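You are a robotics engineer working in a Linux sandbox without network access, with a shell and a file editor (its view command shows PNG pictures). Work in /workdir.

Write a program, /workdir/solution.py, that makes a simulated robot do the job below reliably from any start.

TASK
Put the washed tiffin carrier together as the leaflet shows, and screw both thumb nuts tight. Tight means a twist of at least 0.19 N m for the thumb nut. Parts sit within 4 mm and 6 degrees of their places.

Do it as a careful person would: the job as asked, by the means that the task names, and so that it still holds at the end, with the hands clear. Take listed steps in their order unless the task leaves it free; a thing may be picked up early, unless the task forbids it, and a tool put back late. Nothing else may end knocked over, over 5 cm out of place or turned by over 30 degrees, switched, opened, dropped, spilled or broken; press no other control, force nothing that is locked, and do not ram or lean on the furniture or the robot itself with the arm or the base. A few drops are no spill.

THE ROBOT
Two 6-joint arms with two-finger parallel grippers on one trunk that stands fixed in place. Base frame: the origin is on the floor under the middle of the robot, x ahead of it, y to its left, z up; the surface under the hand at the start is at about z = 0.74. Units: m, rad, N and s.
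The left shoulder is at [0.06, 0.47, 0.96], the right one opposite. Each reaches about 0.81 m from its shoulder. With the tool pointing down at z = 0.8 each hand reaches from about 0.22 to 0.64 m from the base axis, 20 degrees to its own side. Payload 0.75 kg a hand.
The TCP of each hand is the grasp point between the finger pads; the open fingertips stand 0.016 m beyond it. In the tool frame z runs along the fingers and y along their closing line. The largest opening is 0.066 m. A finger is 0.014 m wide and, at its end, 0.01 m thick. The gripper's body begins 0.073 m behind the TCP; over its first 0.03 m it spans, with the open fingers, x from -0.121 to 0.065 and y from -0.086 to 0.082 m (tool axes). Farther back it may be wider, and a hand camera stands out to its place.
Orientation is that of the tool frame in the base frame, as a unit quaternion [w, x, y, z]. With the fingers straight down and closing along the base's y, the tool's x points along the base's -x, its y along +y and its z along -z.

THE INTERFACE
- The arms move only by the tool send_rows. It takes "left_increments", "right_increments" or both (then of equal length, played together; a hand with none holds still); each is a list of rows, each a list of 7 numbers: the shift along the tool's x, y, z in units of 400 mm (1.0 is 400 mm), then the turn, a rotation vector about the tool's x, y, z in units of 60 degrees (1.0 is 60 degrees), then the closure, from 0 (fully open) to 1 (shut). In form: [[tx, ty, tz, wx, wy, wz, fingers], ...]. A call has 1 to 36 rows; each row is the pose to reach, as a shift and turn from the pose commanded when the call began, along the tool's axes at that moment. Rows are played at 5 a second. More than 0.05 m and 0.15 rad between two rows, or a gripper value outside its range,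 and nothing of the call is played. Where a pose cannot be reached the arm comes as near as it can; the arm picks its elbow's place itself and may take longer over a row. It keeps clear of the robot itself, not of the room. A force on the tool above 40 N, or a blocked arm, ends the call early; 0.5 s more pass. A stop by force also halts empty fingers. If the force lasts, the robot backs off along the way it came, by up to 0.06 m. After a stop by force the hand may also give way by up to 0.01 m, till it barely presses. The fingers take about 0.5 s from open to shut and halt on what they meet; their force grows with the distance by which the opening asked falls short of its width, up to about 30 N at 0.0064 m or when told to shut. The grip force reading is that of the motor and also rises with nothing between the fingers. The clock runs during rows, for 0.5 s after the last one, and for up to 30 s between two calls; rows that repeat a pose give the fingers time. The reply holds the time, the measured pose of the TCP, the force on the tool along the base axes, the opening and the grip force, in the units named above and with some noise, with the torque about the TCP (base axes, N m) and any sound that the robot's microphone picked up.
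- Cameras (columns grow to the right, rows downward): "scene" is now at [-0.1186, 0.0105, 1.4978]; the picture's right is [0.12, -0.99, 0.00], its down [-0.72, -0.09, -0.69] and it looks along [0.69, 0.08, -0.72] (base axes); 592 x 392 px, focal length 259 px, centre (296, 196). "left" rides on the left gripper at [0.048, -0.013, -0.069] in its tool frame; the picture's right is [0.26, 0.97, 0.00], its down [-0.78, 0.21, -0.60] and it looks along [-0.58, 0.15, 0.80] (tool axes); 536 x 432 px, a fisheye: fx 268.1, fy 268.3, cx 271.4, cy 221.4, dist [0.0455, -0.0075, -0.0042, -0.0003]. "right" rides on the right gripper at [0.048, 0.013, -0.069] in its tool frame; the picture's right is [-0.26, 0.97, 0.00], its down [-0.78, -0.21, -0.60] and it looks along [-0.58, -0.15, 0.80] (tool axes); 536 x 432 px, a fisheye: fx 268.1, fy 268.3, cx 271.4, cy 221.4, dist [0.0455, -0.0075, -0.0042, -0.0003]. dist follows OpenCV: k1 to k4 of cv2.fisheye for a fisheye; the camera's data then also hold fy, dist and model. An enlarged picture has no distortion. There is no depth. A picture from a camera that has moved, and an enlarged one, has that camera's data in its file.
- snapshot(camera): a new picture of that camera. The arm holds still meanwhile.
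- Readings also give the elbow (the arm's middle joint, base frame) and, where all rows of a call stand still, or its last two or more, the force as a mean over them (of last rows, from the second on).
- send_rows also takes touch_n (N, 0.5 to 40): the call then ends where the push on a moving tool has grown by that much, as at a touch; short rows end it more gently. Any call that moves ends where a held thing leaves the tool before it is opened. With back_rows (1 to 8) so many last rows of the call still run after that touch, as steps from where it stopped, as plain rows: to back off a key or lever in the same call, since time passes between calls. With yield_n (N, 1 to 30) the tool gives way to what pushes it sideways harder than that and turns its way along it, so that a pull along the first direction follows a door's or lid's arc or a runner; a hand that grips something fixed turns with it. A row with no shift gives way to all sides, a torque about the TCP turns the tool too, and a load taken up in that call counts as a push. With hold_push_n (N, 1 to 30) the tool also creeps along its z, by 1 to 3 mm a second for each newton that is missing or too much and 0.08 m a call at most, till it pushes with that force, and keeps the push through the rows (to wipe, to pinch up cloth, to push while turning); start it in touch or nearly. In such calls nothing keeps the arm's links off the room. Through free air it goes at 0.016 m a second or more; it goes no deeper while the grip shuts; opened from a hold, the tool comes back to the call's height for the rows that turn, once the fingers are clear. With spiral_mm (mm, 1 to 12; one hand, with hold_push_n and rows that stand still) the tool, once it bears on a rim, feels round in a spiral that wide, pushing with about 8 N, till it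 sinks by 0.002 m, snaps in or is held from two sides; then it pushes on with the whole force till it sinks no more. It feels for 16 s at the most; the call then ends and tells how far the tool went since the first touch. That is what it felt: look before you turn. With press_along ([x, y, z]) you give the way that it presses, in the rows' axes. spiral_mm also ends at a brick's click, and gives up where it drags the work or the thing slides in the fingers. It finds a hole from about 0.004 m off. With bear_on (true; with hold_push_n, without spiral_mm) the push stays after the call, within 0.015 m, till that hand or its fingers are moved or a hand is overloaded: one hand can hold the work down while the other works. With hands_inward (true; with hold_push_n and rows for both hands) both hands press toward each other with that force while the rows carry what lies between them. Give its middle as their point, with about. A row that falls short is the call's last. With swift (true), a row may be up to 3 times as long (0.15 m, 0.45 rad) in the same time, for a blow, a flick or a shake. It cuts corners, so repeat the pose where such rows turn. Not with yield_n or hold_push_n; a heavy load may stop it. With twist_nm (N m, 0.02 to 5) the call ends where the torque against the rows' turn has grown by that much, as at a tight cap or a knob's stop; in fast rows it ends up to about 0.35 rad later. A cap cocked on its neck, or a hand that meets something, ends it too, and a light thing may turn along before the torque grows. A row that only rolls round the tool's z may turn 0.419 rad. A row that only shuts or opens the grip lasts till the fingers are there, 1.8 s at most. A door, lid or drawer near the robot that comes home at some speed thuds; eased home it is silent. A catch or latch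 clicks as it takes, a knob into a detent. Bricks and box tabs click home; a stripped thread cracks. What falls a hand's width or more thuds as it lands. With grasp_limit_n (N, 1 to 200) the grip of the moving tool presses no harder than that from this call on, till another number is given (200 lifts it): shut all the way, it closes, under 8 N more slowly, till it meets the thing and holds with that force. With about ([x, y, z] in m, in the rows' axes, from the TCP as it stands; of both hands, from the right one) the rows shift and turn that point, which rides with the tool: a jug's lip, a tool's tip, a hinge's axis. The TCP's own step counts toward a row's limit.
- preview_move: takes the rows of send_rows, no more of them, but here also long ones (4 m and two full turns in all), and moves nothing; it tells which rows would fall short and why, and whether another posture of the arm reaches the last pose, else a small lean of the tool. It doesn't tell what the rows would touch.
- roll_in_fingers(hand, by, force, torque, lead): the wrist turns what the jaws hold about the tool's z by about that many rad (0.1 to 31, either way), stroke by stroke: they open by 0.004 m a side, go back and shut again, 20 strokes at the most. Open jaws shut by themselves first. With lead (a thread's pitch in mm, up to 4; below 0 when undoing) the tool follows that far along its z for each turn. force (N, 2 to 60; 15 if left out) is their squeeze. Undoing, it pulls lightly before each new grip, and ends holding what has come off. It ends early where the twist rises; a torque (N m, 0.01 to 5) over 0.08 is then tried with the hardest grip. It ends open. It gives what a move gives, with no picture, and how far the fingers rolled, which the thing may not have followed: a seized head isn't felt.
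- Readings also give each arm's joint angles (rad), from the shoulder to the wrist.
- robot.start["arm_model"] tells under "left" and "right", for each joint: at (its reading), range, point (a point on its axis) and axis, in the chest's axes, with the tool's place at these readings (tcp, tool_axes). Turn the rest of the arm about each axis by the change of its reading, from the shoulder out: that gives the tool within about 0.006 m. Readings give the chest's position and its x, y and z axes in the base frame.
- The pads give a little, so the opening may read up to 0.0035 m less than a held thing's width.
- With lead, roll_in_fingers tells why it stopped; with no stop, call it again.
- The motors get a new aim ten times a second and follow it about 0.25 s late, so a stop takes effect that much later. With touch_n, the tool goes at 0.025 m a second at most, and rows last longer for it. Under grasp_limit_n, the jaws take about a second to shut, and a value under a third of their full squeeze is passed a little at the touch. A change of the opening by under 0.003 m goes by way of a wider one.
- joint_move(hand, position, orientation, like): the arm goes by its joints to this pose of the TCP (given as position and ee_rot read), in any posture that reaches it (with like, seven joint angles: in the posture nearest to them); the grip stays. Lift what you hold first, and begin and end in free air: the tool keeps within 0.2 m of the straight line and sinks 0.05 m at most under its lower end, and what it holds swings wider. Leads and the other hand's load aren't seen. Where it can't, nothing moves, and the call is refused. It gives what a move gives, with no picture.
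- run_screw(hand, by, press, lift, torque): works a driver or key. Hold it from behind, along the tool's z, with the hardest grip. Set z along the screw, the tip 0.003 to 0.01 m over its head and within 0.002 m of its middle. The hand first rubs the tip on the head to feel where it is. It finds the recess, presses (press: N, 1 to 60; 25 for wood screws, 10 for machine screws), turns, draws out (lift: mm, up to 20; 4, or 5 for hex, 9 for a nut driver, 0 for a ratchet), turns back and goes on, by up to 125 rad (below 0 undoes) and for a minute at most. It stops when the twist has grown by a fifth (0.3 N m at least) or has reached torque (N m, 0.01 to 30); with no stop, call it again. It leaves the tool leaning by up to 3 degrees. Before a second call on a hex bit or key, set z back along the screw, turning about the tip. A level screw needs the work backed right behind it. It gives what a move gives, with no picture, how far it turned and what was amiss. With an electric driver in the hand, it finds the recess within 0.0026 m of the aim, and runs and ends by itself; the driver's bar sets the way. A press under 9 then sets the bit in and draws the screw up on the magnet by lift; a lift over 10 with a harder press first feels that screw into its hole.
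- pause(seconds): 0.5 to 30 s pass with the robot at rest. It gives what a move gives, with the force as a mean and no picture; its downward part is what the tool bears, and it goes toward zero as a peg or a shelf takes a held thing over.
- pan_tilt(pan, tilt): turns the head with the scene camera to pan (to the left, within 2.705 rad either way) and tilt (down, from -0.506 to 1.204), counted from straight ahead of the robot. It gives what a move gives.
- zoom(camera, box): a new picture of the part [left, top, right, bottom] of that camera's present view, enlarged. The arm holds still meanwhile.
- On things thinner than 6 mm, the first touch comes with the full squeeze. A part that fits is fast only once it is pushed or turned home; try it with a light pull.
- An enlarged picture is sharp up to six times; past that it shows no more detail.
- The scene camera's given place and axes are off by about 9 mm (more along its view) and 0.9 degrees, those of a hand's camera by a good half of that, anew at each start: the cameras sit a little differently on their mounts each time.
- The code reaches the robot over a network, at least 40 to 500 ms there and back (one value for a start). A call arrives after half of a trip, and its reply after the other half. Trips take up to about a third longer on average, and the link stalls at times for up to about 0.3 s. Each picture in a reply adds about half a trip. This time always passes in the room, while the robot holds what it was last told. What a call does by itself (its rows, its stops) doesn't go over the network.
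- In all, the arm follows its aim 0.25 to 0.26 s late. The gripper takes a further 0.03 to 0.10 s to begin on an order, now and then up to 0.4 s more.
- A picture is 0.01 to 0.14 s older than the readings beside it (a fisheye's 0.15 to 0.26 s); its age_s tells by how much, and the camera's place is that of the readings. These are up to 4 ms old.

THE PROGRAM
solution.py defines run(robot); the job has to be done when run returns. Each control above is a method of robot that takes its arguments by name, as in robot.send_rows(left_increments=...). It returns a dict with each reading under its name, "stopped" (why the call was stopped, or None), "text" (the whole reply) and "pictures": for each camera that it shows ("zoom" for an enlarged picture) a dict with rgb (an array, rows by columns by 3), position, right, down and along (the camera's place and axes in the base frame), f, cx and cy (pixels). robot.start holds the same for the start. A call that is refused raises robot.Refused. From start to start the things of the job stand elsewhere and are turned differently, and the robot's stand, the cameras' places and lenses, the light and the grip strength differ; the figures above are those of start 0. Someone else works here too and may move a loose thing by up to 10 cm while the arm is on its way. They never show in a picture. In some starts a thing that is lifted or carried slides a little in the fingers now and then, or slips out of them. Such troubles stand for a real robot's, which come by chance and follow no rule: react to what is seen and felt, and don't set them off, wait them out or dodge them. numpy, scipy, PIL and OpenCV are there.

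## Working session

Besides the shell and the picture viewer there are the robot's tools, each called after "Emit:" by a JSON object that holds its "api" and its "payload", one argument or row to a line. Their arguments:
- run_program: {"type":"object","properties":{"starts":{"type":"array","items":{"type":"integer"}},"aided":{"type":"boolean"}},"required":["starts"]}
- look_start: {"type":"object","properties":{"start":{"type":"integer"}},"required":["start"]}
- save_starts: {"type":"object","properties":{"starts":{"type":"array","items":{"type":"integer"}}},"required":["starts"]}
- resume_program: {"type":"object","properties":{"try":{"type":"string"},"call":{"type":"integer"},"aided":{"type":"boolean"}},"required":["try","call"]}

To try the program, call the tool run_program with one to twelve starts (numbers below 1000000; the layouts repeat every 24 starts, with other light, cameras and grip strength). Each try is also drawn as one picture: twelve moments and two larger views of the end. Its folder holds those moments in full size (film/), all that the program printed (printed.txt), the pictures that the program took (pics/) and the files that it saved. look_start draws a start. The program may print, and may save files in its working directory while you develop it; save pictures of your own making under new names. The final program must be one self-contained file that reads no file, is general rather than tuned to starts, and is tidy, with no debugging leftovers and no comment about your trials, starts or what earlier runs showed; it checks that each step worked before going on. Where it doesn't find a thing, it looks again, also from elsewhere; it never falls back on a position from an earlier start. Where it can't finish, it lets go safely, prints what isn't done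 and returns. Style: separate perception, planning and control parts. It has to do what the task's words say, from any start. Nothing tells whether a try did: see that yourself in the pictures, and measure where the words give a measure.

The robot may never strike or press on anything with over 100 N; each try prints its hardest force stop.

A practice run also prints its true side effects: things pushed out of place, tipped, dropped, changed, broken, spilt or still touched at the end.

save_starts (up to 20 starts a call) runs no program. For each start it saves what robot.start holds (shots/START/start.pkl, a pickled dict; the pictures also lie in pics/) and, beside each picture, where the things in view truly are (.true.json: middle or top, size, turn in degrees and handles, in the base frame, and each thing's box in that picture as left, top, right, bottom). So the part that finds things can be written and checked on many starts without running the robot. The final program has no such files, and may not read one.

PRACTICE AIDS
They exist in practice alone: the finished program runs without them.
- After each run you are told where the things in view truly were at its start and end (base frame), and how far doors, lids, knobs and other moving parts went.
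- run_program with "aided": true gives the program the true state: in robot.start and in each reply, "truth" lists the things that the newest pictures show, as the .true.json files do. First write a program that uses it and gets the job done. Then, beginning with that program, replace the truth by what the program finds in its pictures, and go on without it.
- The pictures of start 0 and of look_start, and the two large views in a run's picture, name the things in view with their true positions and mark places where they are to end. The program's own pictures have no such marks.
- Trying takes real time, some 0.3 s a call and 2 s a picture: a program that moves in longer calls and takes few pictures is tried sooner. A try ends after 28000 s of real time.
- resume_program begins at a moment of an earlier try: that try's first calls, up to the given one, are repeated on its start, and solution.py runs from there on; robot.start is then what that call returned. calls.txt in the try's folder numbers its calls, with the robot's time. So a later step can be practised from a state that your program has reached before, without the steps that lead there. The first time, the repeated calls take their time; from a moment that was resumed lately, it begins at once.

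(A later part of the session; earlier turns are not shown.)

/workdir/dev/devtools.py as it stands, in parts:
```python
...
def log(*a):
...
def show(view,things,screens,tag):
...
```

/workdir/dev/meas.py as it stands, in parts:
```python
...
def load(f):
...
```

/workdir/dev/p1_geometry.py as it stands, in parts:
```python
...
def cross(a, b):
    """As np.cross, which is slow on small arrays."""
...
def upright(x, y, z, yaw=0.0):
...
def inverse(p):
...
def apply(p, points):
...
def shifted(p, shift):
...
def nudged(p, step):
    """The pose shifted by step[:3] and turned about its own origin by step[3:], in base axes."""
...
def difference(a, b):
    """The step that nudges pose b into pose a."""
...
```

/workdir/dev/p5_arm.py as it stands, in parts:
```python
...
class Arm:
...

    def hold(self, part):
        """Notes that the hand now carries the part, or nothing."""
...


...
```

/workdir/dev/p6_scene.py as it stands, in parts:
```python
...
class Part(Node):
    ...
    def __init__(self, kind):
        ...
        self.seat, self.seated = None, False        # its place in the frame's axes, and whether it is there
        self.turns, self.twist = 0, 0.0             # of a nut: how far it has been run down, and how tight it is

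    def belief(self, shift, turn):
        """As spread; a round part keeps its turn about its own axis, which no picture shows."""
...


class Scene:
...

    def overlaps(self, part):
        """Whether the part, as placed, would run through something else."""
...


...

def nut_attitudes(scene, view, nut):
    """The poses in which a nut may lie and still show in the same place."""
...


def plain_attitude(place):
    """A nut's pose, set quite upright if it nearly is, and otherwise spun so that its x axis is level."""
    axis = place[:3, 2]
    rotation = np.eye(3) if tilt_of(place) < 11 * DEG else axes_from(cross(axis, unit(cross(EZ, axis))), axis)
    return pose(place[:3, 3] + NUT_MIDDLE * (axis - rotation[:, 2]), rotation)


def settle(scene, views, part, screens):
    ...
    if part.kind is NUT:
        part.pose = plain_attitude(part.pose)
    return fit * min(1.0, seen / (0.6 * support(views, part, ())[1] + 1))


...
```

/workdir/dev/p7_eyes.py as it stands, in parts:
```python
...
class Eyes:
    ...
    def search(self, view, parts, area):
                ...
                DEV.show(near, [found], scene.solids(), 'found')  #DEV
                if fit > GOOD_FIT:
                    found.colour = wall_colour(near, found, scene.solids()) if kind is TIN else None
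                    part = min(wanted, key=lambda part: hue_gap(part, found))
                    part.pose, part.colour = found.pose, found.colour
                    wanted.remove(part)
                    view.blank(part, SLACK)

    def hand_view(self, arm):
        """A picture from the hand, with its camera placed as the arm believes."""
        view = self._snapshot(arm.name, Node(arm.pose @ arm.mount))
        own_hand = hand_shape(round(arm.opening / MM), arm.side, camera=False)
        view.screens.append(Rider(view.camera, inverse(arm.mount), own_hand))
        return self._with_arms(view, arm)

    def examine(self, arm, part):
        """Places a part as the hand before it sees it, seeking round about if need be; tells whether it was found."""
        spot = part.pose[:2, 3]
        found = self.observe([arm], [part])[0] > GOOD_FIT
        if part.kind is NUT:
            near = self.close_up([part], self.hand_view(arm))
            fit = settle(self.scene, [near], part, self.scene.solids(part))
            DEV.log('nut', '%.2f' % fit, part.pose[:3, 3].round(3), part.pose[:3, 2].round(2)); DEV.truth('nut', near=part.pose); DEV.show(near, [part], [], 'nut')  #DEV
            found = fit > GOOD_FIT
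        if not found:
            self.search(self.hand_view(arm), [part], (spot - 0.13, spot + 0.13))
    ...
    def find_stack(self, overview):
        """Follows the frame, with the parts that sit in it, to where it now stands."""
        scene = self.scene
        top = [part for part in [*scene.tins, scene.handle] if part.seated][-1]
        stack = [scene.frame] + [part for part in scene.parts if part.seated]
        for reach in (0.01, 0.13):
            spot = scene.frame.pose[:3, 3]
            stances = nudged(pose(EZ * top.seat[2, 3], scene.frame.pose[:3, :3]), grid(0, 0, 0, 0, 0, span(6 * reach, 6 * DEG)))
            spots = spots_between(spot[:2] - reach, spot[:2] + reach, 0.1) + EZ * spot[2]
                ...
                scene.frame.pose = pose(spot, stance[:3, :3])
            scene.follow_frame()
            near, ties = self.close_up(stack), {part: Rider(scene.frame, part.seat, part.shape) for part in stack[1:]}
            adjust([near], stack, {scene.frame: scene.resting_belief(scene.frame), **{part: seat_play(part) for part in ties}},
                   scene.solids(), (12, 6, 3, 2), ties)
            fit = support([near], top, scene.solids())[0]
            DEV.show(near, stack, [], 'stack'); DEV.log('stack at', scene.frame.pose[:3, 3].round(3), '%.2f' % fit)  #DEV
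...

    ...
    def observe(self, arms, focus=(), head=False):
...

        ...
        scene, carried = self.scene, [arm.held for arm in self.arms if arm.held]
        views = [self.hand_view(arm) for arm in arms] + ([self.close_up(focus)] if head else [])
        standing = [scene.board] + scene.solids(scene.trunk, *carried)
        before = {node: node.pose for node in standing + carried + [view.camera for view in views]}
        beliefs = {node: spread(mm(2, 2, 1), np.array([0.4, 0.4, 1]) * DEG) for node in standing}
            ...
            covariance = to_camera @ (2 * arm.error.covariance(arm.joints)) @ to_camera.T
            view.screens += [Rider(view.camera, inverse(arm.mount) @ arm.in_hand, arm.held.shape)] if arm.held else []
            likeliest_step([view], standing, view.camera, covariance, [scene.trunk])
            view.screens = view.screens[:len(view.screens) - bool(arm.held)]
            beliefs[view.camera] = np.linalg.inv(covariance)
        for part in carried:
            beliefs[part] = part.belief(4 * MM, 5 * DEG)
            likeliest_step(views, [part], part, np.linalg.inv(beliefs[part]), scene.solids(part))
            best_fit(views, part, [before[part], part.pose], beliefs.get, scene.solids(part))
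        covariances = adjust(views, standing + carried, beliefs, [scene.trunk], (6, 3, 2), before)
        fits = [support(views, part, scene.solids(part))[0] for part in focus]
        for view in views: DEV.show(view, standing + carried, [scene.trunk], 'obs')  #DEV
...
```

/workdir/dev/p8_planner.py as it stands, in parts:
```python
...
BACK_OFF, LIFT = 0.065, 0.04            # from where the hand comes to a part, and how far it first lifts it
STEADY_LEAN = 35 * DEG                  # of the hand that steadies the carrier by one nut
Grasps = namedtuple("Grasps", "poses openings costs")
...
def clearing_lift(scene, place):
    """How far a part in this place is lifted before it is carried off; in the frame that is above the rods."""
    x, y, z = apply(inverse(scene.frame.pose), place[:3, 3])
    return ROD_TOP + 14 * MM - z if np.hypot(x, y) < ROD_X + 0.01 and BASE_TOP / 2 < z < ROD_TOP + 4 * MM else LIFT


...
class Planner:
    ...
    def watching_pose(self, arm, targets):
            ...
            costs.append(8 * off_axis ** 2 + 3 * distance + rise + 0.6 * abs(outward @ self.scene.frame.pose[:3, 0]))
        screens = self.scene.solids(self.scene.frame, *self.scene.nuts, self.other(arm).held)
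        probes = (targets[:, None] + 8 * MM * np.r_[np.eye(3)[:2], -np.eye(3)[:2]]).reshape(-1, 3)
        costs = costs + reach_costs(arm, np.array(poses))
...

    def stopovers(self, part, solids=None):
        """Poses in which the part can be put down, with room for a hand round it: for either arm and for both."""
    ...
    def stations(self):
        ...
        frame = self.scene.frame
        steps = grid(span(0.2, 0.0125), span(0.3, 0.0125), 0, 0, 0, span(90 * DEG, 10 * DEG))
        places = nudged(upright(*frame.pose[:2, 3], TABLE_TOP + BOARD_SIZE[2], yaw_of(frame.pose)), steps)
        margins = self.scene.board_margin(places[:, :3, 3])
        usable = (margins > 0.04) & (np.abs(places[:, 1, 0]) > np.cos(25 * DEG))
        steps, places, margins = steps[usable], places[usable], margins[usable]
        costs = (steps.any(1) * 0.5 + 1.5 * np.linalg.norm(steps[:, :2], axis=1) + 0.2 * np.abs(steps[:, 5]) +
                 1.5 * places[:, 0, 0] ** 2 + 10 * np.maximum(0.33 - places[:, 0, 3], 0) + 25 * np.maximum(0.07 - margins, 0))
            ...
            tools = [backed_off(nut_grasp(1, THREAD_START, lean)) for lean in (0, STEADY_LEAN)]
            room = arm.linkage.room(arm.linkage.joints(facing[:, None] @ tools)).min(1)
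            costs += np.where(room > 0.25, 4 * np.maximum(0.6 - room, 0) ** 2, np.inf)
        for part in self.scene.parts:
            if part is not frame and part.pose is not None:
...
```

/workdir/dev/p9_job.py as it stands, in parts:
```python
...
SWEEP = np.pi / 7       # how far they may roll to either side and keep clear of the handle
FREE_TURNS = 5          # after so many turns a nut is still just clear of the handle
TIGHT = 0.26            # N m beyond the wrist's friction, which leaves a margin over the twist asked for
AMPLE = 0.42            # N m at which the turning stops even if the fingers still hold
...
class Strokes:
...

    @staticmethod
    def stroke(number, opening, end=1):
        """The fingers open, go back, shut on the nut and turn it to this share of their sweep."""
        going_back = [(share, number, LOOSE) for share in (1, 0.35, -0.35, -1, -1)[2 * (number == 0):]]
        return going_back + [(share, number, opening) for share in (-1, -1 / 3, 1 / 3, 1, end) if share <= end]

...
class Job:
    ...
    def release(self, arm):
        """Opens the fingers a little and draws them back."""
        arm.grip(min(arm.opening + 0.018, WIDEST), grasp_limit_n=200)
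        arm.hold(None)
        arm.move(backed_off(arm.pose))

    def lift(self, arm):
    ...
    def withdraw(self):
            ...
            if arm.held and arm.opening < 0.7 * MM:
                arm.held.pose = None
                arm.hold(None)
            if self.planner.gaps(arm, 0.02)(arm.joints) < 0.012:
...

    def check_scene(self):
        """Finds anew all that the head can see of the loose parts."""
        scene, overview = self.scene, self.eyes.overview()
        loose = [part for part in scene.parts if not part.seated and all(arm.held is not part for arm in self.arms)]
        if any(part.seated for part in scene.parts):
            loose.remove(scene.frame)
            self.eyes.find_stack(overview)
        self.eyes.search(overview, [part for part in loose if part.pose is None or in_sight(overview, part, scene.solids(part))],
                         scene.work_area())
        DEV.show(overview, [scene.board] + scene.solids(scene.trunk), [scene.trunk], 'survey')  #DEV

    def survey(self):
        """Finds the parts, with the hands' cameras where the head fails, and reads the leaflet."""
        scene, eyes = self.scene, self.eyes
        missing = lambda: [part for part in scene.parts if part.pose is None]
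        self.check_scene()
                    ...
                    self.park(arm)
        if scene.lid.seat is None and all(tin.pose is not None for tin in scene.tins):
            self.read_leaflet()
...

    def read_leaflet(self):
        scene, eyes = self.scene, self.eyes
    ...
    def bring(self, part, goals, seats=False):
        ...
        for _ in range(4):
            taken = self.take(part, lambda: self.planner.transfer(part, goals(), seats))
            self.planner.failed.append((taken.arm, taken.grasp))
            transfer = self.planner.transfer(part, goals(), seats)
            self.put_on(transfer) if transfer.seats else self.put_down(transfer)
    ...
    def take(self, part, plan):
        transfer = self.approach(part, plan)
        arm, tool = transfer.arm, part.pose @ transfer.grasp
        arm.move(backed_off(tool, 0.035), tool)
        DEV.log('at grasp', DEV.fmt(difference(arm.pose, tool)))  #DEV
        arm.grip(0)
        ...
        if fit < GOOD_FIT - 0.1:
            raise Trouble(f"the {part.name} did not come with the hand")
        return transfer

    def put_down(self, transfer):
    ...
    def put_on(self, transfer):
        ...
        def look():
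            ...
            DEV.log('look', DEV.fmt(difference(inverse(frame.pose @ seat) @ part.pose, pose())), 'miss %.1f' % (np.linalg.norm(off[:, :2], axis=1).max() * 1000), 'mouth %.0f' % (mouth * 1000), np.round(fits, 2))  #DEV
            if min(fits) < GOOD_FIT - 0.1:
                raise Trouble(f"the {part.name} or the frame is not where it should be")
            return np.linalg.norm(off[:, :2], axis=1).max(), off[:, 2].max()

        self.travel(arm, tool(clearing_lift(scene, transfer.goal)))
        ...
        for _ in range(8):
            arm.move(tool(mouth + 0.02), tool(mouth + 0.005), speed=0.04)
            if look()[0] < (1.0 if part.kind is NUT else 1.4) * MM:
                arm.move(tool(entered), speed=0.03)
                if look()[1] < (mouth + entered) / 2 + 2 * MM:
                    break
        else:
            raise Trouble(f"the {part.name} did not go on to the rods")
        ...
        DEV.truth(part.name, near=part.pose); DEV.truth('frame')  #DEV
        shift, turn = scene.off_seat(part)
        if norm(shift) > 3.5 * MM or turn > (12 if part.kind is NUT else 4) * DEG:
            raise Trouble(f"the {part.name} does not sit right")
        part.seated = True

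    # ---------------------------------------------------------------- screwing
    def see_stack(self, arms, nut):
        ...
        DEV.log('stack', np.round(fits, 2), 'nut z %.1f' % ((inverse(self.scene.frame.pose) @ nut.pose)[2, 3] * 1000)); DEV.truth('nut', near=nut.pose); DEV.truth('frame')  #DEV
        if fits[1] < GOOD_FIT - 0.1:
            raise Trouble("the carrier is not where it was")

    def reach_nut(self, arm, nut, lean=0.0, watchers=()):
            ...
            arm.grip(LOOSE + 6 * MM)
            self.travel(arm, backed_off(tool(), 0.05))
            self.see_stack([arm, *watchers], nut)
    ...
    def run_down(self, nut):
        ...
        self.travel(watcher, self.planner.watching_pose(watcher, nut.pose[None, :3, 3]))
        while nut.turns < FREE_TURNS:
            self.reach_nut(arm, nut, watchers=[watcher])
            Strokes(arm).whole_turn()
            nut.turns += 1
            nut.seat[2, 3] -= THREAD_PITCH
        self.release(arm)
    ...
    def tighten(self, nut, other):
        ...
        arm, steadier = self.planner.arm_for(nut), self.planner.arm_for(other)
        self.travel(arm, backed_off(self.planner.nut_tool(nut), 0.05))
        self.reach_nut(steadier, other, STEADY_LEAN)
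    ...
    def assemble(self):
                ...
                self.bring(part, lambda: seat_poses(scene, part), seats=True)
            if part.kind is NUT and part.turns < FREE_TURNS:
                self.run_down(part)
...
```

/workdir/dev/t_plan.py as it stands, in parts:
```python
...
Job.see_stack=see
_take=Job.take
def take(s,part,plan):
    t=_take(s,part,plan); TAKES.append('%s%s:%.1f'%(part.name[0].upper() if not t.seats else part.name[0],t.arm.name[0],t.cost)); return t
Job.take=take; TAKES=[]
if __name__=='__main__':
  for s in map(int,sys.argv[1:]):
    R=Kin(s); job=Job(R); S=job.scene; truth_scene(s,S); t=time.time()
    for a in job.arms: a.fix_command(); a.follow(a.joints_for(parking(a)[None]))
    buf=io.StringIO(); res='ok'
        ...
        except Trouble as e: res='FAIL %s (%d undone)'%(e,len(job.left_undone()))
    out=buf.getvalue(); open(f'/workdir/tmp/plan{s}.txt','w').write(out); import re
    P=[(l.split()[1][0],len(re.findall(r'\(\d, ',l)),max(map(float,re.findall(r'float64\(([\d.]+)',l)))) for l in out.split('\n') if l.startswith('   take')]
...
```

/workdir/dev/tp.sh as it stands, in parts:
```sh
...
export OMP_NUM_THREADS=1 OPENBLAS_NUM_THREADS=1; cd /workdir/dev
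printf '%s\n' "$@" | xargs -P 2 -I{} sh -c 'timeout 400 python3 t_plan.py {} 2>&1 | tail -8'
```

```bash
cd /workdir
cp -r dev tmp/dev_ctx6; cd dev; python - <<'EOF'
import re
def sub(f,a,b,n=1):
    s=open(f).read(); assert s.count(a)==n,(f,a,s.count(a)); open(f,'w').write(s.replace(a,b))
# ---- C
sub('p9_job.py','''    @staticmethod
    def stroke(number, opening, end=1):
        """The fingers open, go back, shut on the nut and turn it to this share of their sweep."""
        going_back = [(share, number, LOOSE) for share in (1, 0.35, -0.35, -1, -1)[2 * (number == 0):]]
''','''    def stroke(self, number, opening, end=1):
        """The fingers open, go back, shut on the nut and turn it to this share of their sweep."""
        start = 1 if number else self.share
        going_back = [(share, number, LOOSE) for share in (start, 0.35, -0.35, -1, -1) if share <= start]
''')
# ---- A
sub('p9_job.py','''            if min(fits) < GOOD_FIT - 0.1:
                raise Trouble(f"the {part.name} or the frame is not where it should be")
            return np.linalg.norm(off[:, :2], axis=1).max(), off[:, 2].max()
''','''            if fits[0] < GOOD_FIT - 0.1 or fits[1] < GOOD_FIT:
                raise Trouble(f"the {part.name} or the frame is not where it should be")
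            return np.linalg.norm(off[:, :2], axis=1).max(), off[:, 2].max()
''')
sub('p9_job.py','''            arm.move(tool(mouth + 0.02), tool(mouth + 0.005), speed=0.04)
            if look()[0] < (1.0 if part.kind is NUT else 1.4) * MM:
                arm.move(tool(entered), speed=0.03)
                if look()[1] < (mouth + entered) / 2 + 2 * MM:
                    break
''','''            arm.move(tool(mouth + 0.02), tool(mouth + 0.007), speed=0.04)
            if look()[0] > 2.5 * MM:
                continue
            arm.move(tool(mouth + 0.003), tool(entered), speed=0.03)
            DEV.log('peck', DEV.fmt(difference(inverse(frame.pose @ seat) @ part.pose, pose())))  #DEV
            if part.kind is NUT and scene.off_seat(part)[0][2] > mouth - 3 * MM:
                arm.feel_for_hole()
                DEV.log('spiral', self.link.readings.get(f'the {arm.name} tool went since the first touch'))  #DEV
            if look()[1] < mouth - 4 * MM:
                break
''')
sub('p9_job.py','''        shift, turn = scene.off_seat(part)
        if norm(shift) > 3.5 * MM or turn > (12 if part.kind is NUT else 4) * DEG:
            raise Trouble(f"the {part.name} does not sit right")
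        part.seated = True
''','''        part.seated = scene.sits_right(part)
        if not part.seated:
            raise Trouble(f"the {part.name} does not sit right")
''')
sub('p6_scene.py','''    def overlaps(self, part):''','''    def sits_right(self, part):
        shift, turn = self.off_seat(part)
        return norm(shift) < 3.5 * MM and turn < (12 if part.kind is NUT else 4) * DEG

    def overlaps(self, part):''')
sub('p5_arm.py','''    def hold(self, part):''','''    def feel_for_hole(self):
        """Presses what the hand holds straight down and feels round till it sinks."""
        self.link.call("send_rows", **{self.name + "_increments": [[0, 0, 0, 0, 0, 0, self.closure]] * 4},
                       hold_push_n=4, spiral_mm=5, press_along=(-self.command[2, :3]).tolist())
        self.fix_command()
        self.held.pose = self.pose @ self.in_hand

    def hold(self, part):''')
# ---- missed grasps
sub('p9_job.py','''            taken = self.take(part, lambda: self.planner.transfer(part, goals(), seats))
            self.planner.failed.append((taken.arm, taken.grasp))
''','''            self.take(part, lambda: self.planner.transfer(part, goals(), seats))
''')
sub('p9_job.py','''        arm, tool = transfer.arm, part.pose @ transfer.grasp
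        arm.move(backed_off(tool, 0.035), tool)''','''        arm, tool = transfer.arm, part.pose @ transfer.grasp
        self.planner.failed.append((arm, transfer.grasp))
        arm.move(backed_off(tool, 0.035), tool)''')
sub('p9_job.py','''            raise Trouble(f"the {part.name} did not come with the hand")
        return transfer
''','''            raise Trouble(f"the {part.name} did not come with the hand")
''')
sub('p9_job.py','''        if fits[1] < GOOD_FIT - 0.1:
            raise Trouble("the carrier is not where it was")''','''        if min(fits) < GOOD_FIT - 0.1:
            raise Trouble("the carrier or its nut is not where it was")''')
# ---- B
sub('p7_eyes.py','''        views = [self.hand_view(arm) for arm in arms] + ([self.close_up(focus)] if head else [])
''','''        views = [self.hand_view(arm) for arm in arms]
        views += [self.close_up(focus[:1], view) for view in views[1:]] + ([self.close_up(focus)] if head else [])
''')
sub('p7_eyes.py','''            view.screens += [Rider(view.camera, inverse(arm.mount) @ arm.in_hand, arm.held.shape)] if arm.held else []
            likeliest_step([view], standing, view.camera, covariance, [scene.trunk])
            view.screens = view.screens[:len(view.screens) - bool(arm.held)]
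            beliefs[view.camera] = np.linalg.inv(covariance)
        for part in carried:
            beliefs[part] = part.belief(4 * MM, 5 * DEG)
            likeliest_step(views, [part], part, np.linalg.inv(beliefs[part]), scene.solids(part))
            best_fit(views, part, [before[part], part.pose], beliefs.get, scene.solids(part))
        covariances = adjust(views, standing + carried, beliefs, [scene.trunk], (6, 3, 2), before)
''','''            load = [Rider(view.camera, inverse(arm.mount) @ arm.in_hand, arm.held.shape)] if arm.held else []
            likeliest_step([view], standing, view.camera, covariance, [scene.trunk, *load])
            beliefs[view.camera] = np.linalg.inv(covariance)
            for rider in load:
                before[arm.held], arm.held.pose = rider, rider.pose
        beliefs.update({part: part.belief(3 * MM, 4 * DEG) for part in carried})
        adjust(views, standing + carried, beliefs, [scene.trunk], (6, 3), before)
        for part in carried:
            refit(views, part, beliefs[part], scene.solids(part))
        covariances = adjust(views, standing + carried, beliefs, [scene.trunk], (3, 2)[not carried:], before)
''')
sub('p6_scene.py','''def nut_attitudes(''','''def refit(views, part, belief, screens):
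    """Searches round the pose of a part that may have slid or turned, and moves it only if that fits better."""
    starts = [part.pose]
    likeliest_step(views, [part], part, np.linalg.inv(belief), screens)
    starts.append(part.pose)
    if part.kind is TIN:
        part.pose = starts[0]
        best_step(views, [part], part, np.outer(span(8 * DEG, 0.5 * DEG), np.r_[0, 0, 0, part.pose[:3, 2]]), 3, screens)
        starts[0] = part.pose
    best_fit(views, part, starts, lambda _: belief, screens, (6, 2))


def nut_attitudes(''')
# ---- D2
sub('p6_scene.py','''def plain_attitude(place):
    """A nut's pose, set quite upright if it nearly is, and otherwise spun so that its x axis is level."""
    axis = place[:3, 2]
    rotation = np.eye(3) if tilt_of(place) < 11 * DEG else axes_from(cross(axis, unit(cross(EZ, axis))), axis)
    return pose(place[:3, 3] + NUT_MIDDLE * (axis - rotation[:, 2]), rotation)
''','''def plain_attitude(scene, view, place):
    """A nut's pose, stood upright on the board or the table if it nearly is, and otherwise spun so that its x axis is level."""
    axis, middle = place[:3, 2], EZ * NUT_MIDDLE
    if tilt_of(place) > 11 * DEG:
        return pose(place[:3, 3], axes_from(cross(axis, unit(cross(EZ, axis))), axis))
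    standing_on = lambda height: view.on_level(view.project(apply(place, middle)), height + NUT_MIDDLE) - middle
    return pose(standing_on(scene.level(standing_on(TABLE_TOP + BOARD_SIZE[2]), 7 * MM)))
''')
sub('p6_scene.py','part.pose = plain_attitude(part.pose)','part.pose = plain_attitude(scene, views[0], part.pose)')
# ---- watcher
sub('p8_planner.py','''        screens = self.scene.solids(self.scene.frame, *self.scene.nuts, self.other(arm).held)
''','''        screens = self.scene.solids(self.scene.frame, *self.scene.nuts, self.other(arm).held) + self.other(arm).solids()
''')
EOF
grep -n "checkpoint" /workdir/runs/026_start24/log.txt | tail -3; grep -h " stack \[" /workdir/runs/026_start*/log.txt | cut -c1-60 | sort -k4 | head -5
```

```text
635:1459.1 #494 checkpoint 494 13:51:16 cpu 651
667:1522.5 #523 checkpoint 523 13:53:32 cpu 665
699:1592.2 #554 checkpoint 554 13:56:05 cpu 682
1561.0 #540 stack [0.68 0.79] nut z 168.5
1234.0 #427 stack [0.68 0.8 ] nut z 174.3
1429.0 #480 stack [0.69 0.8 ] nut z 168.7
1634.9 #571 stack [0.7  0.79] nut z 168.9
1495.2 #510 stack [0.7  0.79] nut z 169.0
```

```bash
cd /workdir/dev; cat > ed.py <<'EOF'
def sub(f,a,b,n=1):
    f='/workdir/dev/'+f; s=open(f).read(); assert s.count(a)==n,(f,a,s.count(a)); open(f,'w').write(s.replace(a,b))
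EOF
python - <<'EOF'
from ed import sub
sub('p7_eyes.py','''        """Follows the frame, with the parts that sit in it, to where it now stands."""
''','''        """Follows the frame, with the parts that sit in it, to where it now stands, and notes those that have gone."""
''')
sub('p7_eyes.py','''            scene.follow_frame()
            if fit > GOOD_FIT:
                return
        raise Trouble("the frame with its tins was not found")
''','''            if fit > GOOD_FIT:
                for nut in scene.nuts:
                    if nut.seated and in_sight(near, nut, scene.solids()) and support([near], nut, scene.solids())[0] < 0.45:
                        nut.lose()
                return scene.follow_frame()
            scene.frame.pose = known
        scene.follow_frame()
        for part in stack[stack.index(top):]:
            if part.seat is not None and part.seat[2, 3] >= top.seat[2, 3]:
                part.lose()
        raise Trouble(f"the frame was not found with its {top.name} on it")

    def find_on_frame(self, part, last_seen):
        """Looks whether a part that lies nowhere else has come to rest on the frame."""
        scene = self.scene
        part.pose = scene.frame.pose @ part.seat
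        near, starts = self.close_up([part]), [part.pose] + [last_seen] * (last_seen is not None)
        best_fit([near], part, starts, lambda part: part.belief(4 * MM, 5 * DEG), scene.solids(part), (12, 6, 3, 2))
        DEV.show(near, [part], scene.solids(part), 'onframe'); DEV.log('on frame', part.name, support([near], part, scene.solids(part)), scene.off_seat(part))  #DEV
        if support([near], part, scene.solids(part))[0] > GOOD_FIT + 0.1:
            part.seated = scene.sits_right(part)
        else:
            part.lose()
''')
sub('p7_eyes.py','''        for part in stack[stack.index(top):]:
            if part.seat is not None and part.seat[2, 3] >= top.seat[2, 3]:
                part.lose()
''','''        for part in scene.sequence()[scene.sequence().index(top):]:
            part.lose()
''')
sub('p7_eyes.py','''        stack = [scene.frame] + [part for part in scene.parts if part.seated]
''','''        stack, known = [scene.frame] + [part for part in scene.parts if part.seated], scene.frame.pose
''')
sub('p7_eyes.py','''            spot = scene.frame.pose[:3, 3]
''','''            spot = known[:3, 3]
''')
sub('p6_scene.py','''    def belief(self, shift, turn):''','''    def lose(self):
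        """Forgets where the part is."""
        self.pose, self.seated, self.turns, self.twist = None, False, 0, 0.0

    def belief(self, shift, turn):''')
sub('p9_job.py','''                arm.held.pose = None
''','''                arm.held.lose()
''')
sub('p9_job.py','''        self.eyes.search(overview, [part for part in loose if part.pose is None or in_sight(overview, part, scene.solids(part))],
                         scene.work_area())
''','''        last_seen = {part: part.pose for part in loose}
        self.eyes.search(overview, [part for part in loose if part.pose is None or in_sight(overview, part, scene.solids(part))],
                         scene.work_area())
        for part in scene.sequence() if scene.frame.pose is not None else ():
            if part.pose is None and part.seat is not None:
                self.eyes.find_on_frame(part, last_seen.get(part))
            if not part.seated and part.kind is not NUT:
                break
''')
EOF
grep -n "THREAD_START" *.py | grep -v "^p3"
```

```text
p8_planner.py:237:        nuts, rods = self.scene.nuts, pose([(side * ROD_X, 0, THREAD_START) for side in (1, -1)])
p8_planner.py:345:            tools = [backed_off(nut_grasp(1, THREAD_START, lean)) for lean in (0, STEADY_LEAN)]
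p9_job.py:373:            nut.turns, nut.seat[2, 3] = 0, THREAD_START
```

```bash
cd /workdir/dev; python - <<'EOF'
from ed import sub
s=open('p9_job.py').read()
a=s.index('    def check_scene(self):'); b=s.index("        DEV.show(overview, [scene.board]")
s=s[:a]+'''    def check_scene(self):
        """Finds anew the stack, and all that the head can see of the loose parts."""
        scene, overview, held = self.scene, self.eyes.overview(), [arm.held for arm in self.arms]
        if scene.tins[0].seated:
            self.eyes.find_stack(overview)
        for part in scene.sequence() if scene.frame.pose is not None else ():
            if not (part.seated or part.seat is None or part in held) and (part.pose is None or scene.over_frame(part.pose)):
                self.eyes.find_on_frame(part)
            if not part.seated and part.kind is not NUT:
                break
        stack = [part for part in scene.sequence() if part.pose is not None and part not in held and scene.over_frame(part.pose)]
        loose = [part for part in scene.parts if part not in held + stack + [scene.frame] * bool(stack)]
        self.eyes.search(overview, [part for part in loose if part.pose is None or in_sight(overview, part, scene.solids(part))],
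                         scene.work_area())
'''+s[b:]
open('p9_job.py','w').write(s)
sub('p7_eyes.py','''    def find_on_frame(self, part, last_seen):
        """Looks whether a part that lies nowhere else has come to rest on the frame."""
        scene = self.scene
        part.pose = scene.frame.pose @ part.seat
        near, starts = self.close_up([part]), [part.pose] + [last_seen] * (last_seen is not None)
''','''    def find_on_frame(self, part):
        """Looks whether the part has come to rest on the frame, in its seat or where it was last seen."""
        scene = self.scene
        starts = [scene.frame.pose @ part.seat] + [part.pose] * (part.pose is not None)
        near = self.close_up([Node(start, part.shape) for start in starts])
''')
sub('p6_scene.py','''    def sits_right(self, part):''','''    def over_frame(self, place):
        if self.frame.pose is None:
            return False
        x, y, z = apply(inverse(self.frame.pose), place[:3, 3])
        return np.hypot(x, y) < ROD_X + 0.01 and z > BASE_TOP / 2

    def sits_right(self, part):''')
sub('p8_planner.py','''    x, y, z = apply(inverse(scene.frame.pose), place[:3, 3])
    return ROD_TOP + 14 * MM - z if np.hypot(x, y) < ROD_X + 0.01 and BASE_TOP / 2 < z < ROD_TOP + 4 * MM else LIFT
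''','''    below_top = scene.frame.pose[2, 3] + ROD_TOP - place[2, 3]
    return below_top + 14 * MM if scene.over_frame(place) and below_top > -4 * MM else LIFT
''')
sub('p6_scene.py','''        self.turns, self.twist = 0, 0.0             # of a nut: how far it has been run down, and how tight it is
''','''        self.twist = 0.0                            # with which a nut has been tightened
''')
sub('p6_scene.py','''        self.pose, self.seated, self.turns, self.twist = None, False, 0, 0.0''','''        self.pose, self.seated, self.twist = None, False, 0.0''')
sub('p9_job.py','''FREE_TURNS = 5          # after so many turns a nut is still just clear of the handle
''','''RUN_DOWN = 170.5 * MM   # a nut that has come below this height is still just clear of the handle
''')
sub('p9_job.py','''        while nut.turns < FREE_TURNS:''','''        while nut.seat[2, 3] > RUN_DOWN:''')
sub('p9_job.py','''            nut.turns += 1
''','')
sub('p9_job.py','''            nut.turns, nut.seat[2, 3] = 0, THREAD_START
''','''            nut.seat[2, 3] = min(nut.seat[2, 3] + self.scene.off_seat(nut)[0][2], THREAD_START)
''')
sub('p9_job.py','''part.kind is NUT and part.turns < FREE_TURNS:''','''part.kind is NUT and part.seat[2, 3] > RUN_DOWN:''')
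# ---- D3
sub('p8_planner.py','''    def stopovers(self, part, solids=None):''','''    def viewpoint(self, nut):
        """The arm, and the pose for its tool, to have a close look at a loose nut."""
        grasps, obstacles = grasps_for(NUT), Obstacles(self.scene, self.scene.solids())
        tools = backed_off(pose(nut.pose[:3, 3]) @ grasps.poses, BACK_OFF + 0.02)
        costs = np.array([reach_costs(arm, tools) + grasps.costs for arm in self.arms])
        for k in np.argsort(costs, None)[:np.isfinite(costs).sum()]:
            arm, tool = self.arms[k // len(tools)], tools[k % len(tools)]
            if obstacles.gap(arm.solids(arm.joints_for(tool))) > 0.02:
                return arm, tool
        raise Trouble("no hand can get near the nut")

    def stopovers(self, part, solids=None):''')
sub('p9_job.py','''        if scene.lid.seat is None and all(tin.pose is not None for tin in scene.tins):''','''        for nut in scene.nuts:
            if nut.pose is not None and not nut.seated and (tilt_of(nut.pose) > 0 or scene.on_rim(nut)):
                self.look_closely(nut)
        if scene.lid.seat is None and all(tin.pose is not None for tin in scene.tins):''')
sub('p9_job.py','''    def read_leaflet(self):''','''    def look_closely(self, nut):
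        """Makes sure how a nut lies that seems tipped over or may be propped on the board's rim."""
        arm, tool = self.planner.viewpoint(nut)
        self.travel(arm, tool)
        self.eyes.examine(arm, nut)
        self.park(arm)

    def read_leaflet(self):''')
EOF
cat > t_st.py <<'EOF'
from t_plan import *
s=int(sys.argv[1]); R=Kin(s); job=Job(R); S=job.scene; truth_scene(s,S)
print('board',S.board.pose[:3,3],yaw_of(S.board.pose)/DEG,'frame',S.frame.pose[:3,3])
for p in S.parts: print(p.name,p.pose[:3,3].round(3))
for x in np.arange(0.36,0.47,0.01):
    out=[]
    for y in (0,):
        P=upright(x,y,0.75,np.pi/2)
        for arm in job.arms:
            F=P if arm.side>0 else P@upright(0,0,0,np.pi)
            out.append([[float(arm.linkage.room(arm.linkage.joints(F@backed_off(nut_grasp(1,THREAD_START,l),b))).round(2)) for b in (0,0.05,0.065)] for l in (0,STEADY_LEAN)])
    print(round(x,2),'margin %.3f'%S.board_margin(P[:3,3]),out[0])
EOF
python t_st.py 6; python - <<'EOF'
import json
for s in range(24):
    T=json.load(open(f'/workdir/shots/{s}/pics/000_scene.true.json'))['things']
    print(s,[t['centre'][:2] for t in T if 'board' in t['name']],end='; ')
EOF
```

```text
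board [ 0.555 -0.155  0.75 ] 3.000000000000004 frame [ 0.498  -0.1     0.7505]
tin [ 0.684 -0.397  0.75 ]
tin [0.452 0.154 0.75 ]
tin [0.677 0.134 0.75 ]
lid [ 0.505 -0.346  0.75 ]
frame [ 0.498 -0.1    0.75 ]
handle [ 0.658 -0.097  0.75 ]
nut [ 0.365 -0.251  0.74 ]
nut [ 0.387 -0.325  0.75 ]
0.36 margin -0.007 [[0.56, 0.56, 0.56], [0.7, 0.81, 0.85]]
0.37 margin 0.003 [[0.58, 0.57, 0.51], [0.72, 0.83, 0.86]]
0.38 margin 0.013 [[0.59, 0.52, 0.46], [0.74, 0.85, 0.88]]
0.39 margin 0.023 [[0.61, 0.47, 0.4], [0.76, 0.86, 0.9]]
0.4 margin 0.033 [[0.58, 0.41, 0.34], [0.77, 0.88, 0.91]]
0.41 margin 0.043 [[0.53, 0.34, 0.27], [0.79, 0.9, 0.93]]
0.42 margin 0.053 [[0.47, 0.27, 0.18], [0.81, 0.91, 0.94]]
0.43 margin 0.063 [[0.41, 0.18, 0.08], [0.79, 0.89, 0.91]]
0.44 margin 0.073 [[0.34, 0.07, -0.1], [0.76, 0.86, 0.88]]
0.45 margin 0.083 [[0.26, -0.11, -0.25], [0.74, 0.83, 0.85]]
0.46 margin 0.093 [[0.16, -0.25, -0.25], [0.71, 0.8, 0.82]]
0 [[0.399, 0.065]]; 1 [[0.405, -0.06]]; 2 [[0.399, 0.092]]; 3 [[0.443, 0.005]]; 4 [[0.507, -0.124]]; 5 [[0.458, -0.077]]; 6 [[0.555, -0.155]]; 7 [[0.458, 0.006]]; 8 [[0.459, -0.044]]; 9 [[0.452, -0.18]]; 10 [[0.406, -0.126]]; 11 [[0.392, -0.053]]; 12 [[0.441, -0.17]]; 13 [[0.4, -0.025]]; 14 [[0.456, 0.062]]; 15 [[0.401, -0.052]]; 16 [[0.455, 0.04]]; 17 [[0.402, 0.037]]; 18 [[0.402, -0.12]]; 19 [[0.445, 0.018]]; 20 [[0.395, 0.018]]; 21 [[0.455, -0.01]]; 22 [[0.447, 0.022]]; 23 [[0.409, -0.118]]; 
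```

```bash
cd /workdir/dev; python - <<'EOF'
from ed import sub
sub('p8_planner.py','''        places = nudged(upright(*frame.pose[:2, 3], TABLE_TOP + BOARD_SIZE[2], yaw_of(frame.pose)), steps)
        margins = self.scene.board_margin(places[:, :3, 3])
        usable = (margins > 0.04) & (np.abs(places[:, 1, 0]) > np.cos(25 * DEG))
        steps, places, margins = steps[usable], places[usable], margins[usable]
''','''        places = nudged(upright(*frame.pose[:2, 3], 0, yaw_of(frame.pose)), steps)
        places[:, 2, 3] = self.scene.level(places[:, :3, 3])
        margins = np.array([self.scene.board_margin(places[:, :3] @ (x, 0, 0, 1)) for x in (ROD_X, -ROD_X)])
        margins = np.maximum(margins.min(0), np.minimum(-margins.max(0) - 0.055, 0.03))
        usable = (margins > 0.025) & (np.abs(places[:, 1, 0]) > np.cos(25 * DEG)) & (np.abs(places[:, 1, 3]) < 0.15)
        steps, places, margins = steps[usable], places[usable], margins[usable]
''')
sub('p8_planner.py','''            room = arm.linkage.room(arm.linkage.joints(facing[:, None] @ tools)).min(1)
            costs += np.where(room > 0.25, 4 * np.maximum(0.6 - room, 0) ** 2, np.inf)
''','''            reach = reach_costs(arm, facing[:, None] @ tools).max(1)
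            costs += reach + 5 * np.maximum(reach - 0.4, 0)
''')
sub('t_plan.py','''    R=Kin(s); job=Job(R); S=job.scene; truth_scene(s,S); t=time.time()
''','''    R=Kin(s%24); job=Job(R); S=job.scene; truth_scene(s%24,S); t=time.time()
    if s>=24:
        g=np.random.default_rng(s); N=upright(*g.normal(0,[0.009,0.005,0,0.8*DEG]))
        for n in [S.board,S.leaflet]+S.parts: n.pose=N@n.pose
        for n in S.parts: n.pose=shifted(n.pose,g.normal(0,[0.001,0.001,0.0005]))
        for a in job.arms: a.error.weights=g.normal(size=len(a.error.weights))*0.8
''')
EOF
./tp.sh 30 54 26 39
```

```text
30 FAIL there is no place for the frame that both hands reach (9 undone) 0s rows 42 [ 0.51 -0.1 ] 8 
    ~~~~~~~~~~^^^^^^^^^^^^^^^^^^^^^^
  File "/workdir/dev/p9_job.py", line 240, in bring
    self.take(part, lambda: self.planner.transfer(part, goals(), seats))
    ~~~~~~~~~^^^^^^^^^^^^^^^^^^^^^^^^^^^^^^^^^^^^^^^^^^^^^^^^^^^^^^^^^^^
  File "/workdir/dev/t_plan.py", line 37, in take
    t=_take(s,part,plan); TAKES.append('%s%s:%.1f'%(part.name[0].upper() if not t.seats else part.name[0],t.arm.name[0],t.cost)); return t
                                                                                ^^^^^^^
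AttributeError: 'NoneType' object has no attribute 'seats'
    ~~~~~~~~~~^^^^^^^^^^^^^^^^^^^^^^^^^^^^^^
  File "/workdir/dev/p9_job.py", line 240, in bring
    self.take(part, lambda: self.planner.transfer(part, goals(), seats))
    ~~~~~~~~~^^^^^^^^^^^^^^^^^^^^^^^^^^^^^^^^^^^^^^^^^^^^^^^^^^^^^^^^^^^
  File "/workdir/dev/t_plan.py", line 37, in take
    t=_take(s,part,plan); TAKES.append('%s%s:%.1f'%(part.name[0].upper() if not t.seats else part.name[0],t.arm.name[0],t.cost)); return t
                                                                                ^^^^^^^
AttributeError: 'NoneType' object has no attribute 'seats'
    ~~~~~~~~~~^^^^^^^^^^^^^^^^^^^^^^
  File "/workdir/dev/p9_job.py", line 240, in bring
    self.take(part, lambda: self.planner.transfer(part, goals(), seats))
    ~~~~~~~~~^^^^^^^^^^^^^^^^^^^^^^^^^^^^^^^^^^^^^^^^^^^^^^^^^^^^^^^^^^^
  File "/workdir/dev/t_plan.py", line 37, in take
    t=_take(s,part,plan); TAKES.append('%s%s:%.1f'%(part.name[0].upper() if not t.seats else part.name[0],t.arm.name[0],t.cost)); return t
                                                                                ^^^^^^^
AttributeError: 'NoneType' object has no attribute 'seats'
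```

```bash
cd /workdir/dev; python - <<'EOF'
from ed import sub
sub('p8_planner.py','''STEADY_LEAN = 35 * DEG ''','''OVER_NUT = 0.04                         # from where it comes to a nut on its rod
STEADY_LEAN = 35 * DEG ''')
sub('p8_planner.py','backed_off(nut_grasp(1, THREAD_START, lean))','backed_off(nut_grasp(1, THREAD_START, lean), OVER_NUT)')
sub('p8_planner.py','grid(span(0.2, 0.0125), span(0.3','grid(span(0.25, 0.0125), span(0.3')
sub('p9_job.py','backed_off(tool(), 0.05)','backed_off(tool(), OVER_NUT)')
sub('p9_job.py','backed_off(self.planner.nut_tool(nut), 0.05)','backed_off(self.planner.nut_tool(nut), OVER_NUT)')
sub('p9_job.py','''        """Opens the fingers a little and draws them back."""''','''        """Opens the fingers a little and draws them back, as far as the arm's reach allows."""''')
sub('p9_job.py','''        arm.move(backed_off(arm.pose))
''','''        path = arm.straight(arm.pose, backed_off(arm.pose))
        arm.follow(path[:max(1, np.cumprod(arm.linkage.room(path) > 0.1).sum())], speed=0.06)
''')
sub('t_plan.py','''_take=Job.take
def take(s,part,plan):
    t=_take(s,part,plan); TAKES''','''_take=Job.approach
def take(s,part,plan):
    t=_take(s,part,plan); TAKES''')
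sub('t_plan.py','Job.take=take','Job.approach=take')
EOF
./tp.sh 30 54 26 39
```

```text
30 FAIL no hand can bring the tin to its place (7 undone) 12s rows 431 [ 0.29 -0.06] -2 Fr:0.4 tr:1.5 tl:0.3
54 ok 22s rows 2363 [ 0.43 -0.  ] -1 Nr:0.4 Fr:0.4 tr:0.4 tl:0.1 tl:1.4 lr:0.3 hr:1.7 nl:0.6 nr:0.5
26 FAIL no hand can bring the nut to its place (3 undone) 24s rows 1558 [0.35 0.03] 0 Fl:0.3 tr:0.2 tl:0.0 tl:0.0 lr:0.2 hl:0.4 nl:1.3
39 ok 32s rows 2627 [ 0.36 -0.02] -4 Hr:4.7 Hl:1.8 Fr:0.3 tr:0.0 tl:0.1 tl:0.1 lr:0.1 hl:0.2 nr:0.7 nr:1.1
```

```bash
cd /workdir/dev; cat t_why.py | head -30; cat ../tmp/plan30.txt | cut -c1-150 | tail -22; echo; cat ../tmp/plan26.txt | cut -c1-150 | head -30
```

```text
import sys; sys.path.insert(0,'/workdir/dev')
from t_plan import *
def setup(s):
    R=Kin(s); job=Job(R); S=job.scene; truth_scene(s,S)
    for a in job.arms: a.fix_command(); a.follow(a.joints_for(parking(a)[None]))
    return job,S,job.planner
def why(job,part,place,lift=LIFT,top=6):
    S=job.scene; P=job.planner; g=grasps_for(part.kind); c=P._hold_costs((place@g.poses)[None],np.array([lift]))[:,0]+g.costs/2; ob=Obstacles(S,S.solids(part))
    print(part.name,place[:3,3].round(3),'tilt',round(tilt_of(place)/DEG),'reachable',np.isfinite(c).sum(1))
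    for a,arm in enumerate(job.arms):
        ks=np.argsort(c[a])[:np.isfinite(c[a]).sum()]
        cr=np.array([P._crowding(arm,ob,Node(place,part.shape),place@g.poses[k],g.openings[k],lift,False) for k in ks])
        print(' ',arm.name,'clear',np.isfinite(cr).sum(),[(int(k),round(float(c[a,k]),2),round(float(x),2),round(tilt_of(place@g.poses[k]@pose(rotation=DOWN))/DEG)) for k,x in zip(ks,cr) if np.isfinite(x)][:top])
        for k,x in list(zip(ks,cr))[:3]:
            if np.isinf(x):
                sol=arm.solids(arm.joints_for(np.array([place@g.poses[k],backed_off(place@g.poses[k])])),g.openings[k])
                print('     ',k,'lean',round(tilt_of(place@g.poses[k]@pose(rotation=DOWN))/DEG),[(getattr(o,'name','furn'),round(min(clearance(n,o) for n in sol)*1000)) for o in S.solids(part) if min(clearance(n,o) for n in sol)<0.005],'floor',round(min((apply(n.pose,n.shape.skin)[:,2]-S.level(apply(n.pose,n.shape.skin),0.002)).min() for n in sol)*1000))
if __name__=='__main__':
    job,S,P=setup(int(sys.argv[1])); st=next(P.stations())
    for part in S.sequence():
        if part.name!=sys.argv[2]: continue
        print('NOW'); why(job,part,part.pose)
        with S.foreseen(st,part):
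            print('LATER'); why(job,part,part.pose)
   plan handle [(1, 60, 0, 1)] [0.83, 0.2] 3
   plan handle [(1, 36, 0, 1)] [0.8, 0.28] 3
   plan handle [(1, 36, 0, 1)] [0.75, 0.28] 3
   plan handle [(1, 22, 0, 1)] [0.72, 0.29] 3
   plan handle [(0, 42, 0, 1)] [0.14, 0.22] 3
   plan handle [(0, 56, 0, 2)] [0.16, 0.19] 3
   plan handle [(0, 43, 0, 1)] [0.14, 0.19] 3
   plan handle [(0, 43, 0, 1)] [0.14, 0.19] 3
   plan handle [(0, 57, 0, 2)] [0.14, 0.22] 3
   plan handle [(0, 57, 0, 2)] [0.14, 0.22] 3
   plan handle [(1, 0, 0, 1)] [0.01, 0.02] 3
   plan handle [(1, 0, 0, 1)] [0.01, 0.02] 3
   plan handle [(1, 0, 0, 1)] [0.01, 0.02] 3
   plan handle [(1, 0, 0, 1)] [0.01, 0.02] 3
   plan handle [(1, 0, 0, 1)] [0.01, 0.02] 3
   plan handle [(1, 0, 0, 1)] [0.01, 0.02] 3
   plan tin [(1, 117, 0, 1)] [0.8, 0.69] 69
   plan tin [(1, 0, 0, 1)] [0.0, 0.66] 3
   watch 450 1.57 [-0.19  0.16  0.09]
   plan tin [(0, 78, 0, 1)] [0.11, 0.21] 12
   plan tin [(0, 0, 0, 1)] [0.0, 0.19] 2
   watch 474 1.39 [-0.23 -0.13  0.05]

   station [0.348 0.035] [ 0.012 -0.038  0.     0.     0.    -0.175] 0.7
   plan nut [(0, 32, 0, 5)] [0.62, 0.66] 208
   plan nut [(0, 3, 0, 7)] [0.92, 1.34] 378
   plan nut [(0, 32, 0, 5)] [0.62, 0.66] 208
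   plan nut [(0, 52, 0, 3)] [0.02, 0.18] 50
   plan nut [(0, 104, 0, 23)] [0.0, 0.18] 41
   plan nut [(0, 1, 0, 19)] [0.02, 0.18] 50
   plan nut [(0, 138, 0, 7)] [1.1, 0.52] 624
   plan nut [(0, 3, 0, 7)] [0.05, 1.34] 273
   plan nut [(1, 106, 0, 12)] [0.05, 0.42] 74
   plan nut [(1, 2, 0, 20)] [0.26, 0.42] 95
   plan nut [(0, 133, 0, 21)] [0.05, 1.34] 311
   plan nut [(1, 106, 0, 12)] [0.05, 0.42] 99
   plan nut [(0, 4, 0, 19)] [0.06, 1.34] 306
   plan nut [(1, 0, 0, 19)] [0.1, 0.31] 87
   plan handle [(0, 57, 0, 2)] [0.27, 0.14] 4
   plan frame [(0, 0, 0, 1)] [0.0, 0.3] 24
   plan frame [(0, 0, 0, 1)] [0.0, 0.3] 24
   plan frame [(0, 0, 0, 1)] [0.0, 0.3] 2
   plan nut [(0, 32, 0, 5)] [0.62, 0.66] 208
   plan nut [(0, 3, 0, 7)] [0.92, 1.34] 378
   plan nut [(0, 32, 0, 5)] [0.62, 0.66] 208
   plan nut [(0, 104, 0, 23)] [0.0, 0.18] 41
   plan nut [(0, 52, 0, 3)] [0.02, 0.18] 50
   plan nut [(0, 1, 0, 19)] [0.02, 0.18] 50
   plan nut [(0, 138, 0, 19)] [1.1, 0.52] 624
   plan nut [(0, 133, 0, 21)] [0.05, 1.34] 311
   plan nut [(1, 106, 0, 12)] [0.05, 0.42] 74
   plan nut [(1, 2, 0, 20)] [0.26, 0.42] 95
   plan nut [(0, 3, 0, 7)] [0.05, 1.34] 273
```

```bash
cd /workdir/dev; python - <<'EOF'
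from ed import sub
sub('t_plan.py','''    out=buf.getvalue()''','''    if res!='ok':
        from st import why
        p=[p for p in S.sequence() if not p.seated][0]; why(job,p,p.pose); print('stopovers',job.planner.stopovers(p)[::len(p.kind.stances(30*DEG,True)),:2,3].round(2).tolist())
    out=buf.getvalue()''')
EOF
sed -i 's/tail -8/tail -14/' tp.sh; ./tp.sh 30 26
```

```text
tin [0.692 0.136 0.75 ] axis [0. 0. 1.] reachable [0 0]
  left clear 0 []
  right clear 0 []
stopovers [[0.51, 0.01], [0.33, 0.27], [0.29, -0.39], [0.45, -0.01], [0.33, 0.35], [0.45, -0.19], [0.47, 0.07], [0.39, 0.29], [0.29, -0.31]]
30 FAIL no hand can bring the tin to its place (7 undone) 10s rows 431 [ 0.29 -0.06] -2 Fr:0.4 tr:1.5 tl:0.3
nut [0.188 0.096 0.745] axis [-0.71 -0.02  0.71] reachable [10  6]
  left clear 0 []
      (13, 0, [('furn', -5), ('lid', 4)], 7)
      (5, 30, [('furn', -16)], 4)
      (16, 22, [('furn', -16)], 4)
  right clear 0 []
      (13, 0, [('furn', -5), ('lid', 4)], 6)
      (5, 30, [('furn', -16)], 4)
      (4, 30, [('furn', -17)], 5)
stopovers [[0.23, -0.01], [0.29, 0.25], [0.29, -0.39], [0.25, -0.07], [0.29, 0.33], [0.29, -0.31], [0.23, 0.09], [0.35, 0.27], [0.29, -0.21]]
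26 FAIL no hand can bring the nut to its place (3 undone) 23s rows 1558 [0.35 0.03] 0 Fl:0.3 tr:0.2 tl:0.0 tl:0.0 lr:0.2 hl:0.4 nl:1.3
```

```bash
cd /workdir; ls runs/026_start26/ov | head -20; python dev/mont.py tmp/m.png 1 1184 runs/026_start26/ov/$(ls runs/026_start26/ov | grep survey | head -1) runs/026_start39/ov/$(ls runs/026_start39/ov | grep survey | head -1)
```

```text
001_mount.jpg
002_mount.jpg
003_found.jpg
004_found.jpg
005_found.jpg
006_found.jpg
007_found.jpg
008_found.jpg
009_found.jpg
010_found.jpg
011_survey.jpg
012_obs.jpg
013_found.jpg
014_obs.jpg
015_obs.jpg
016_obs.jpg
017_obs.jpg
018_obs.jpg
019_obs.jpg
020_obs.jpg
```

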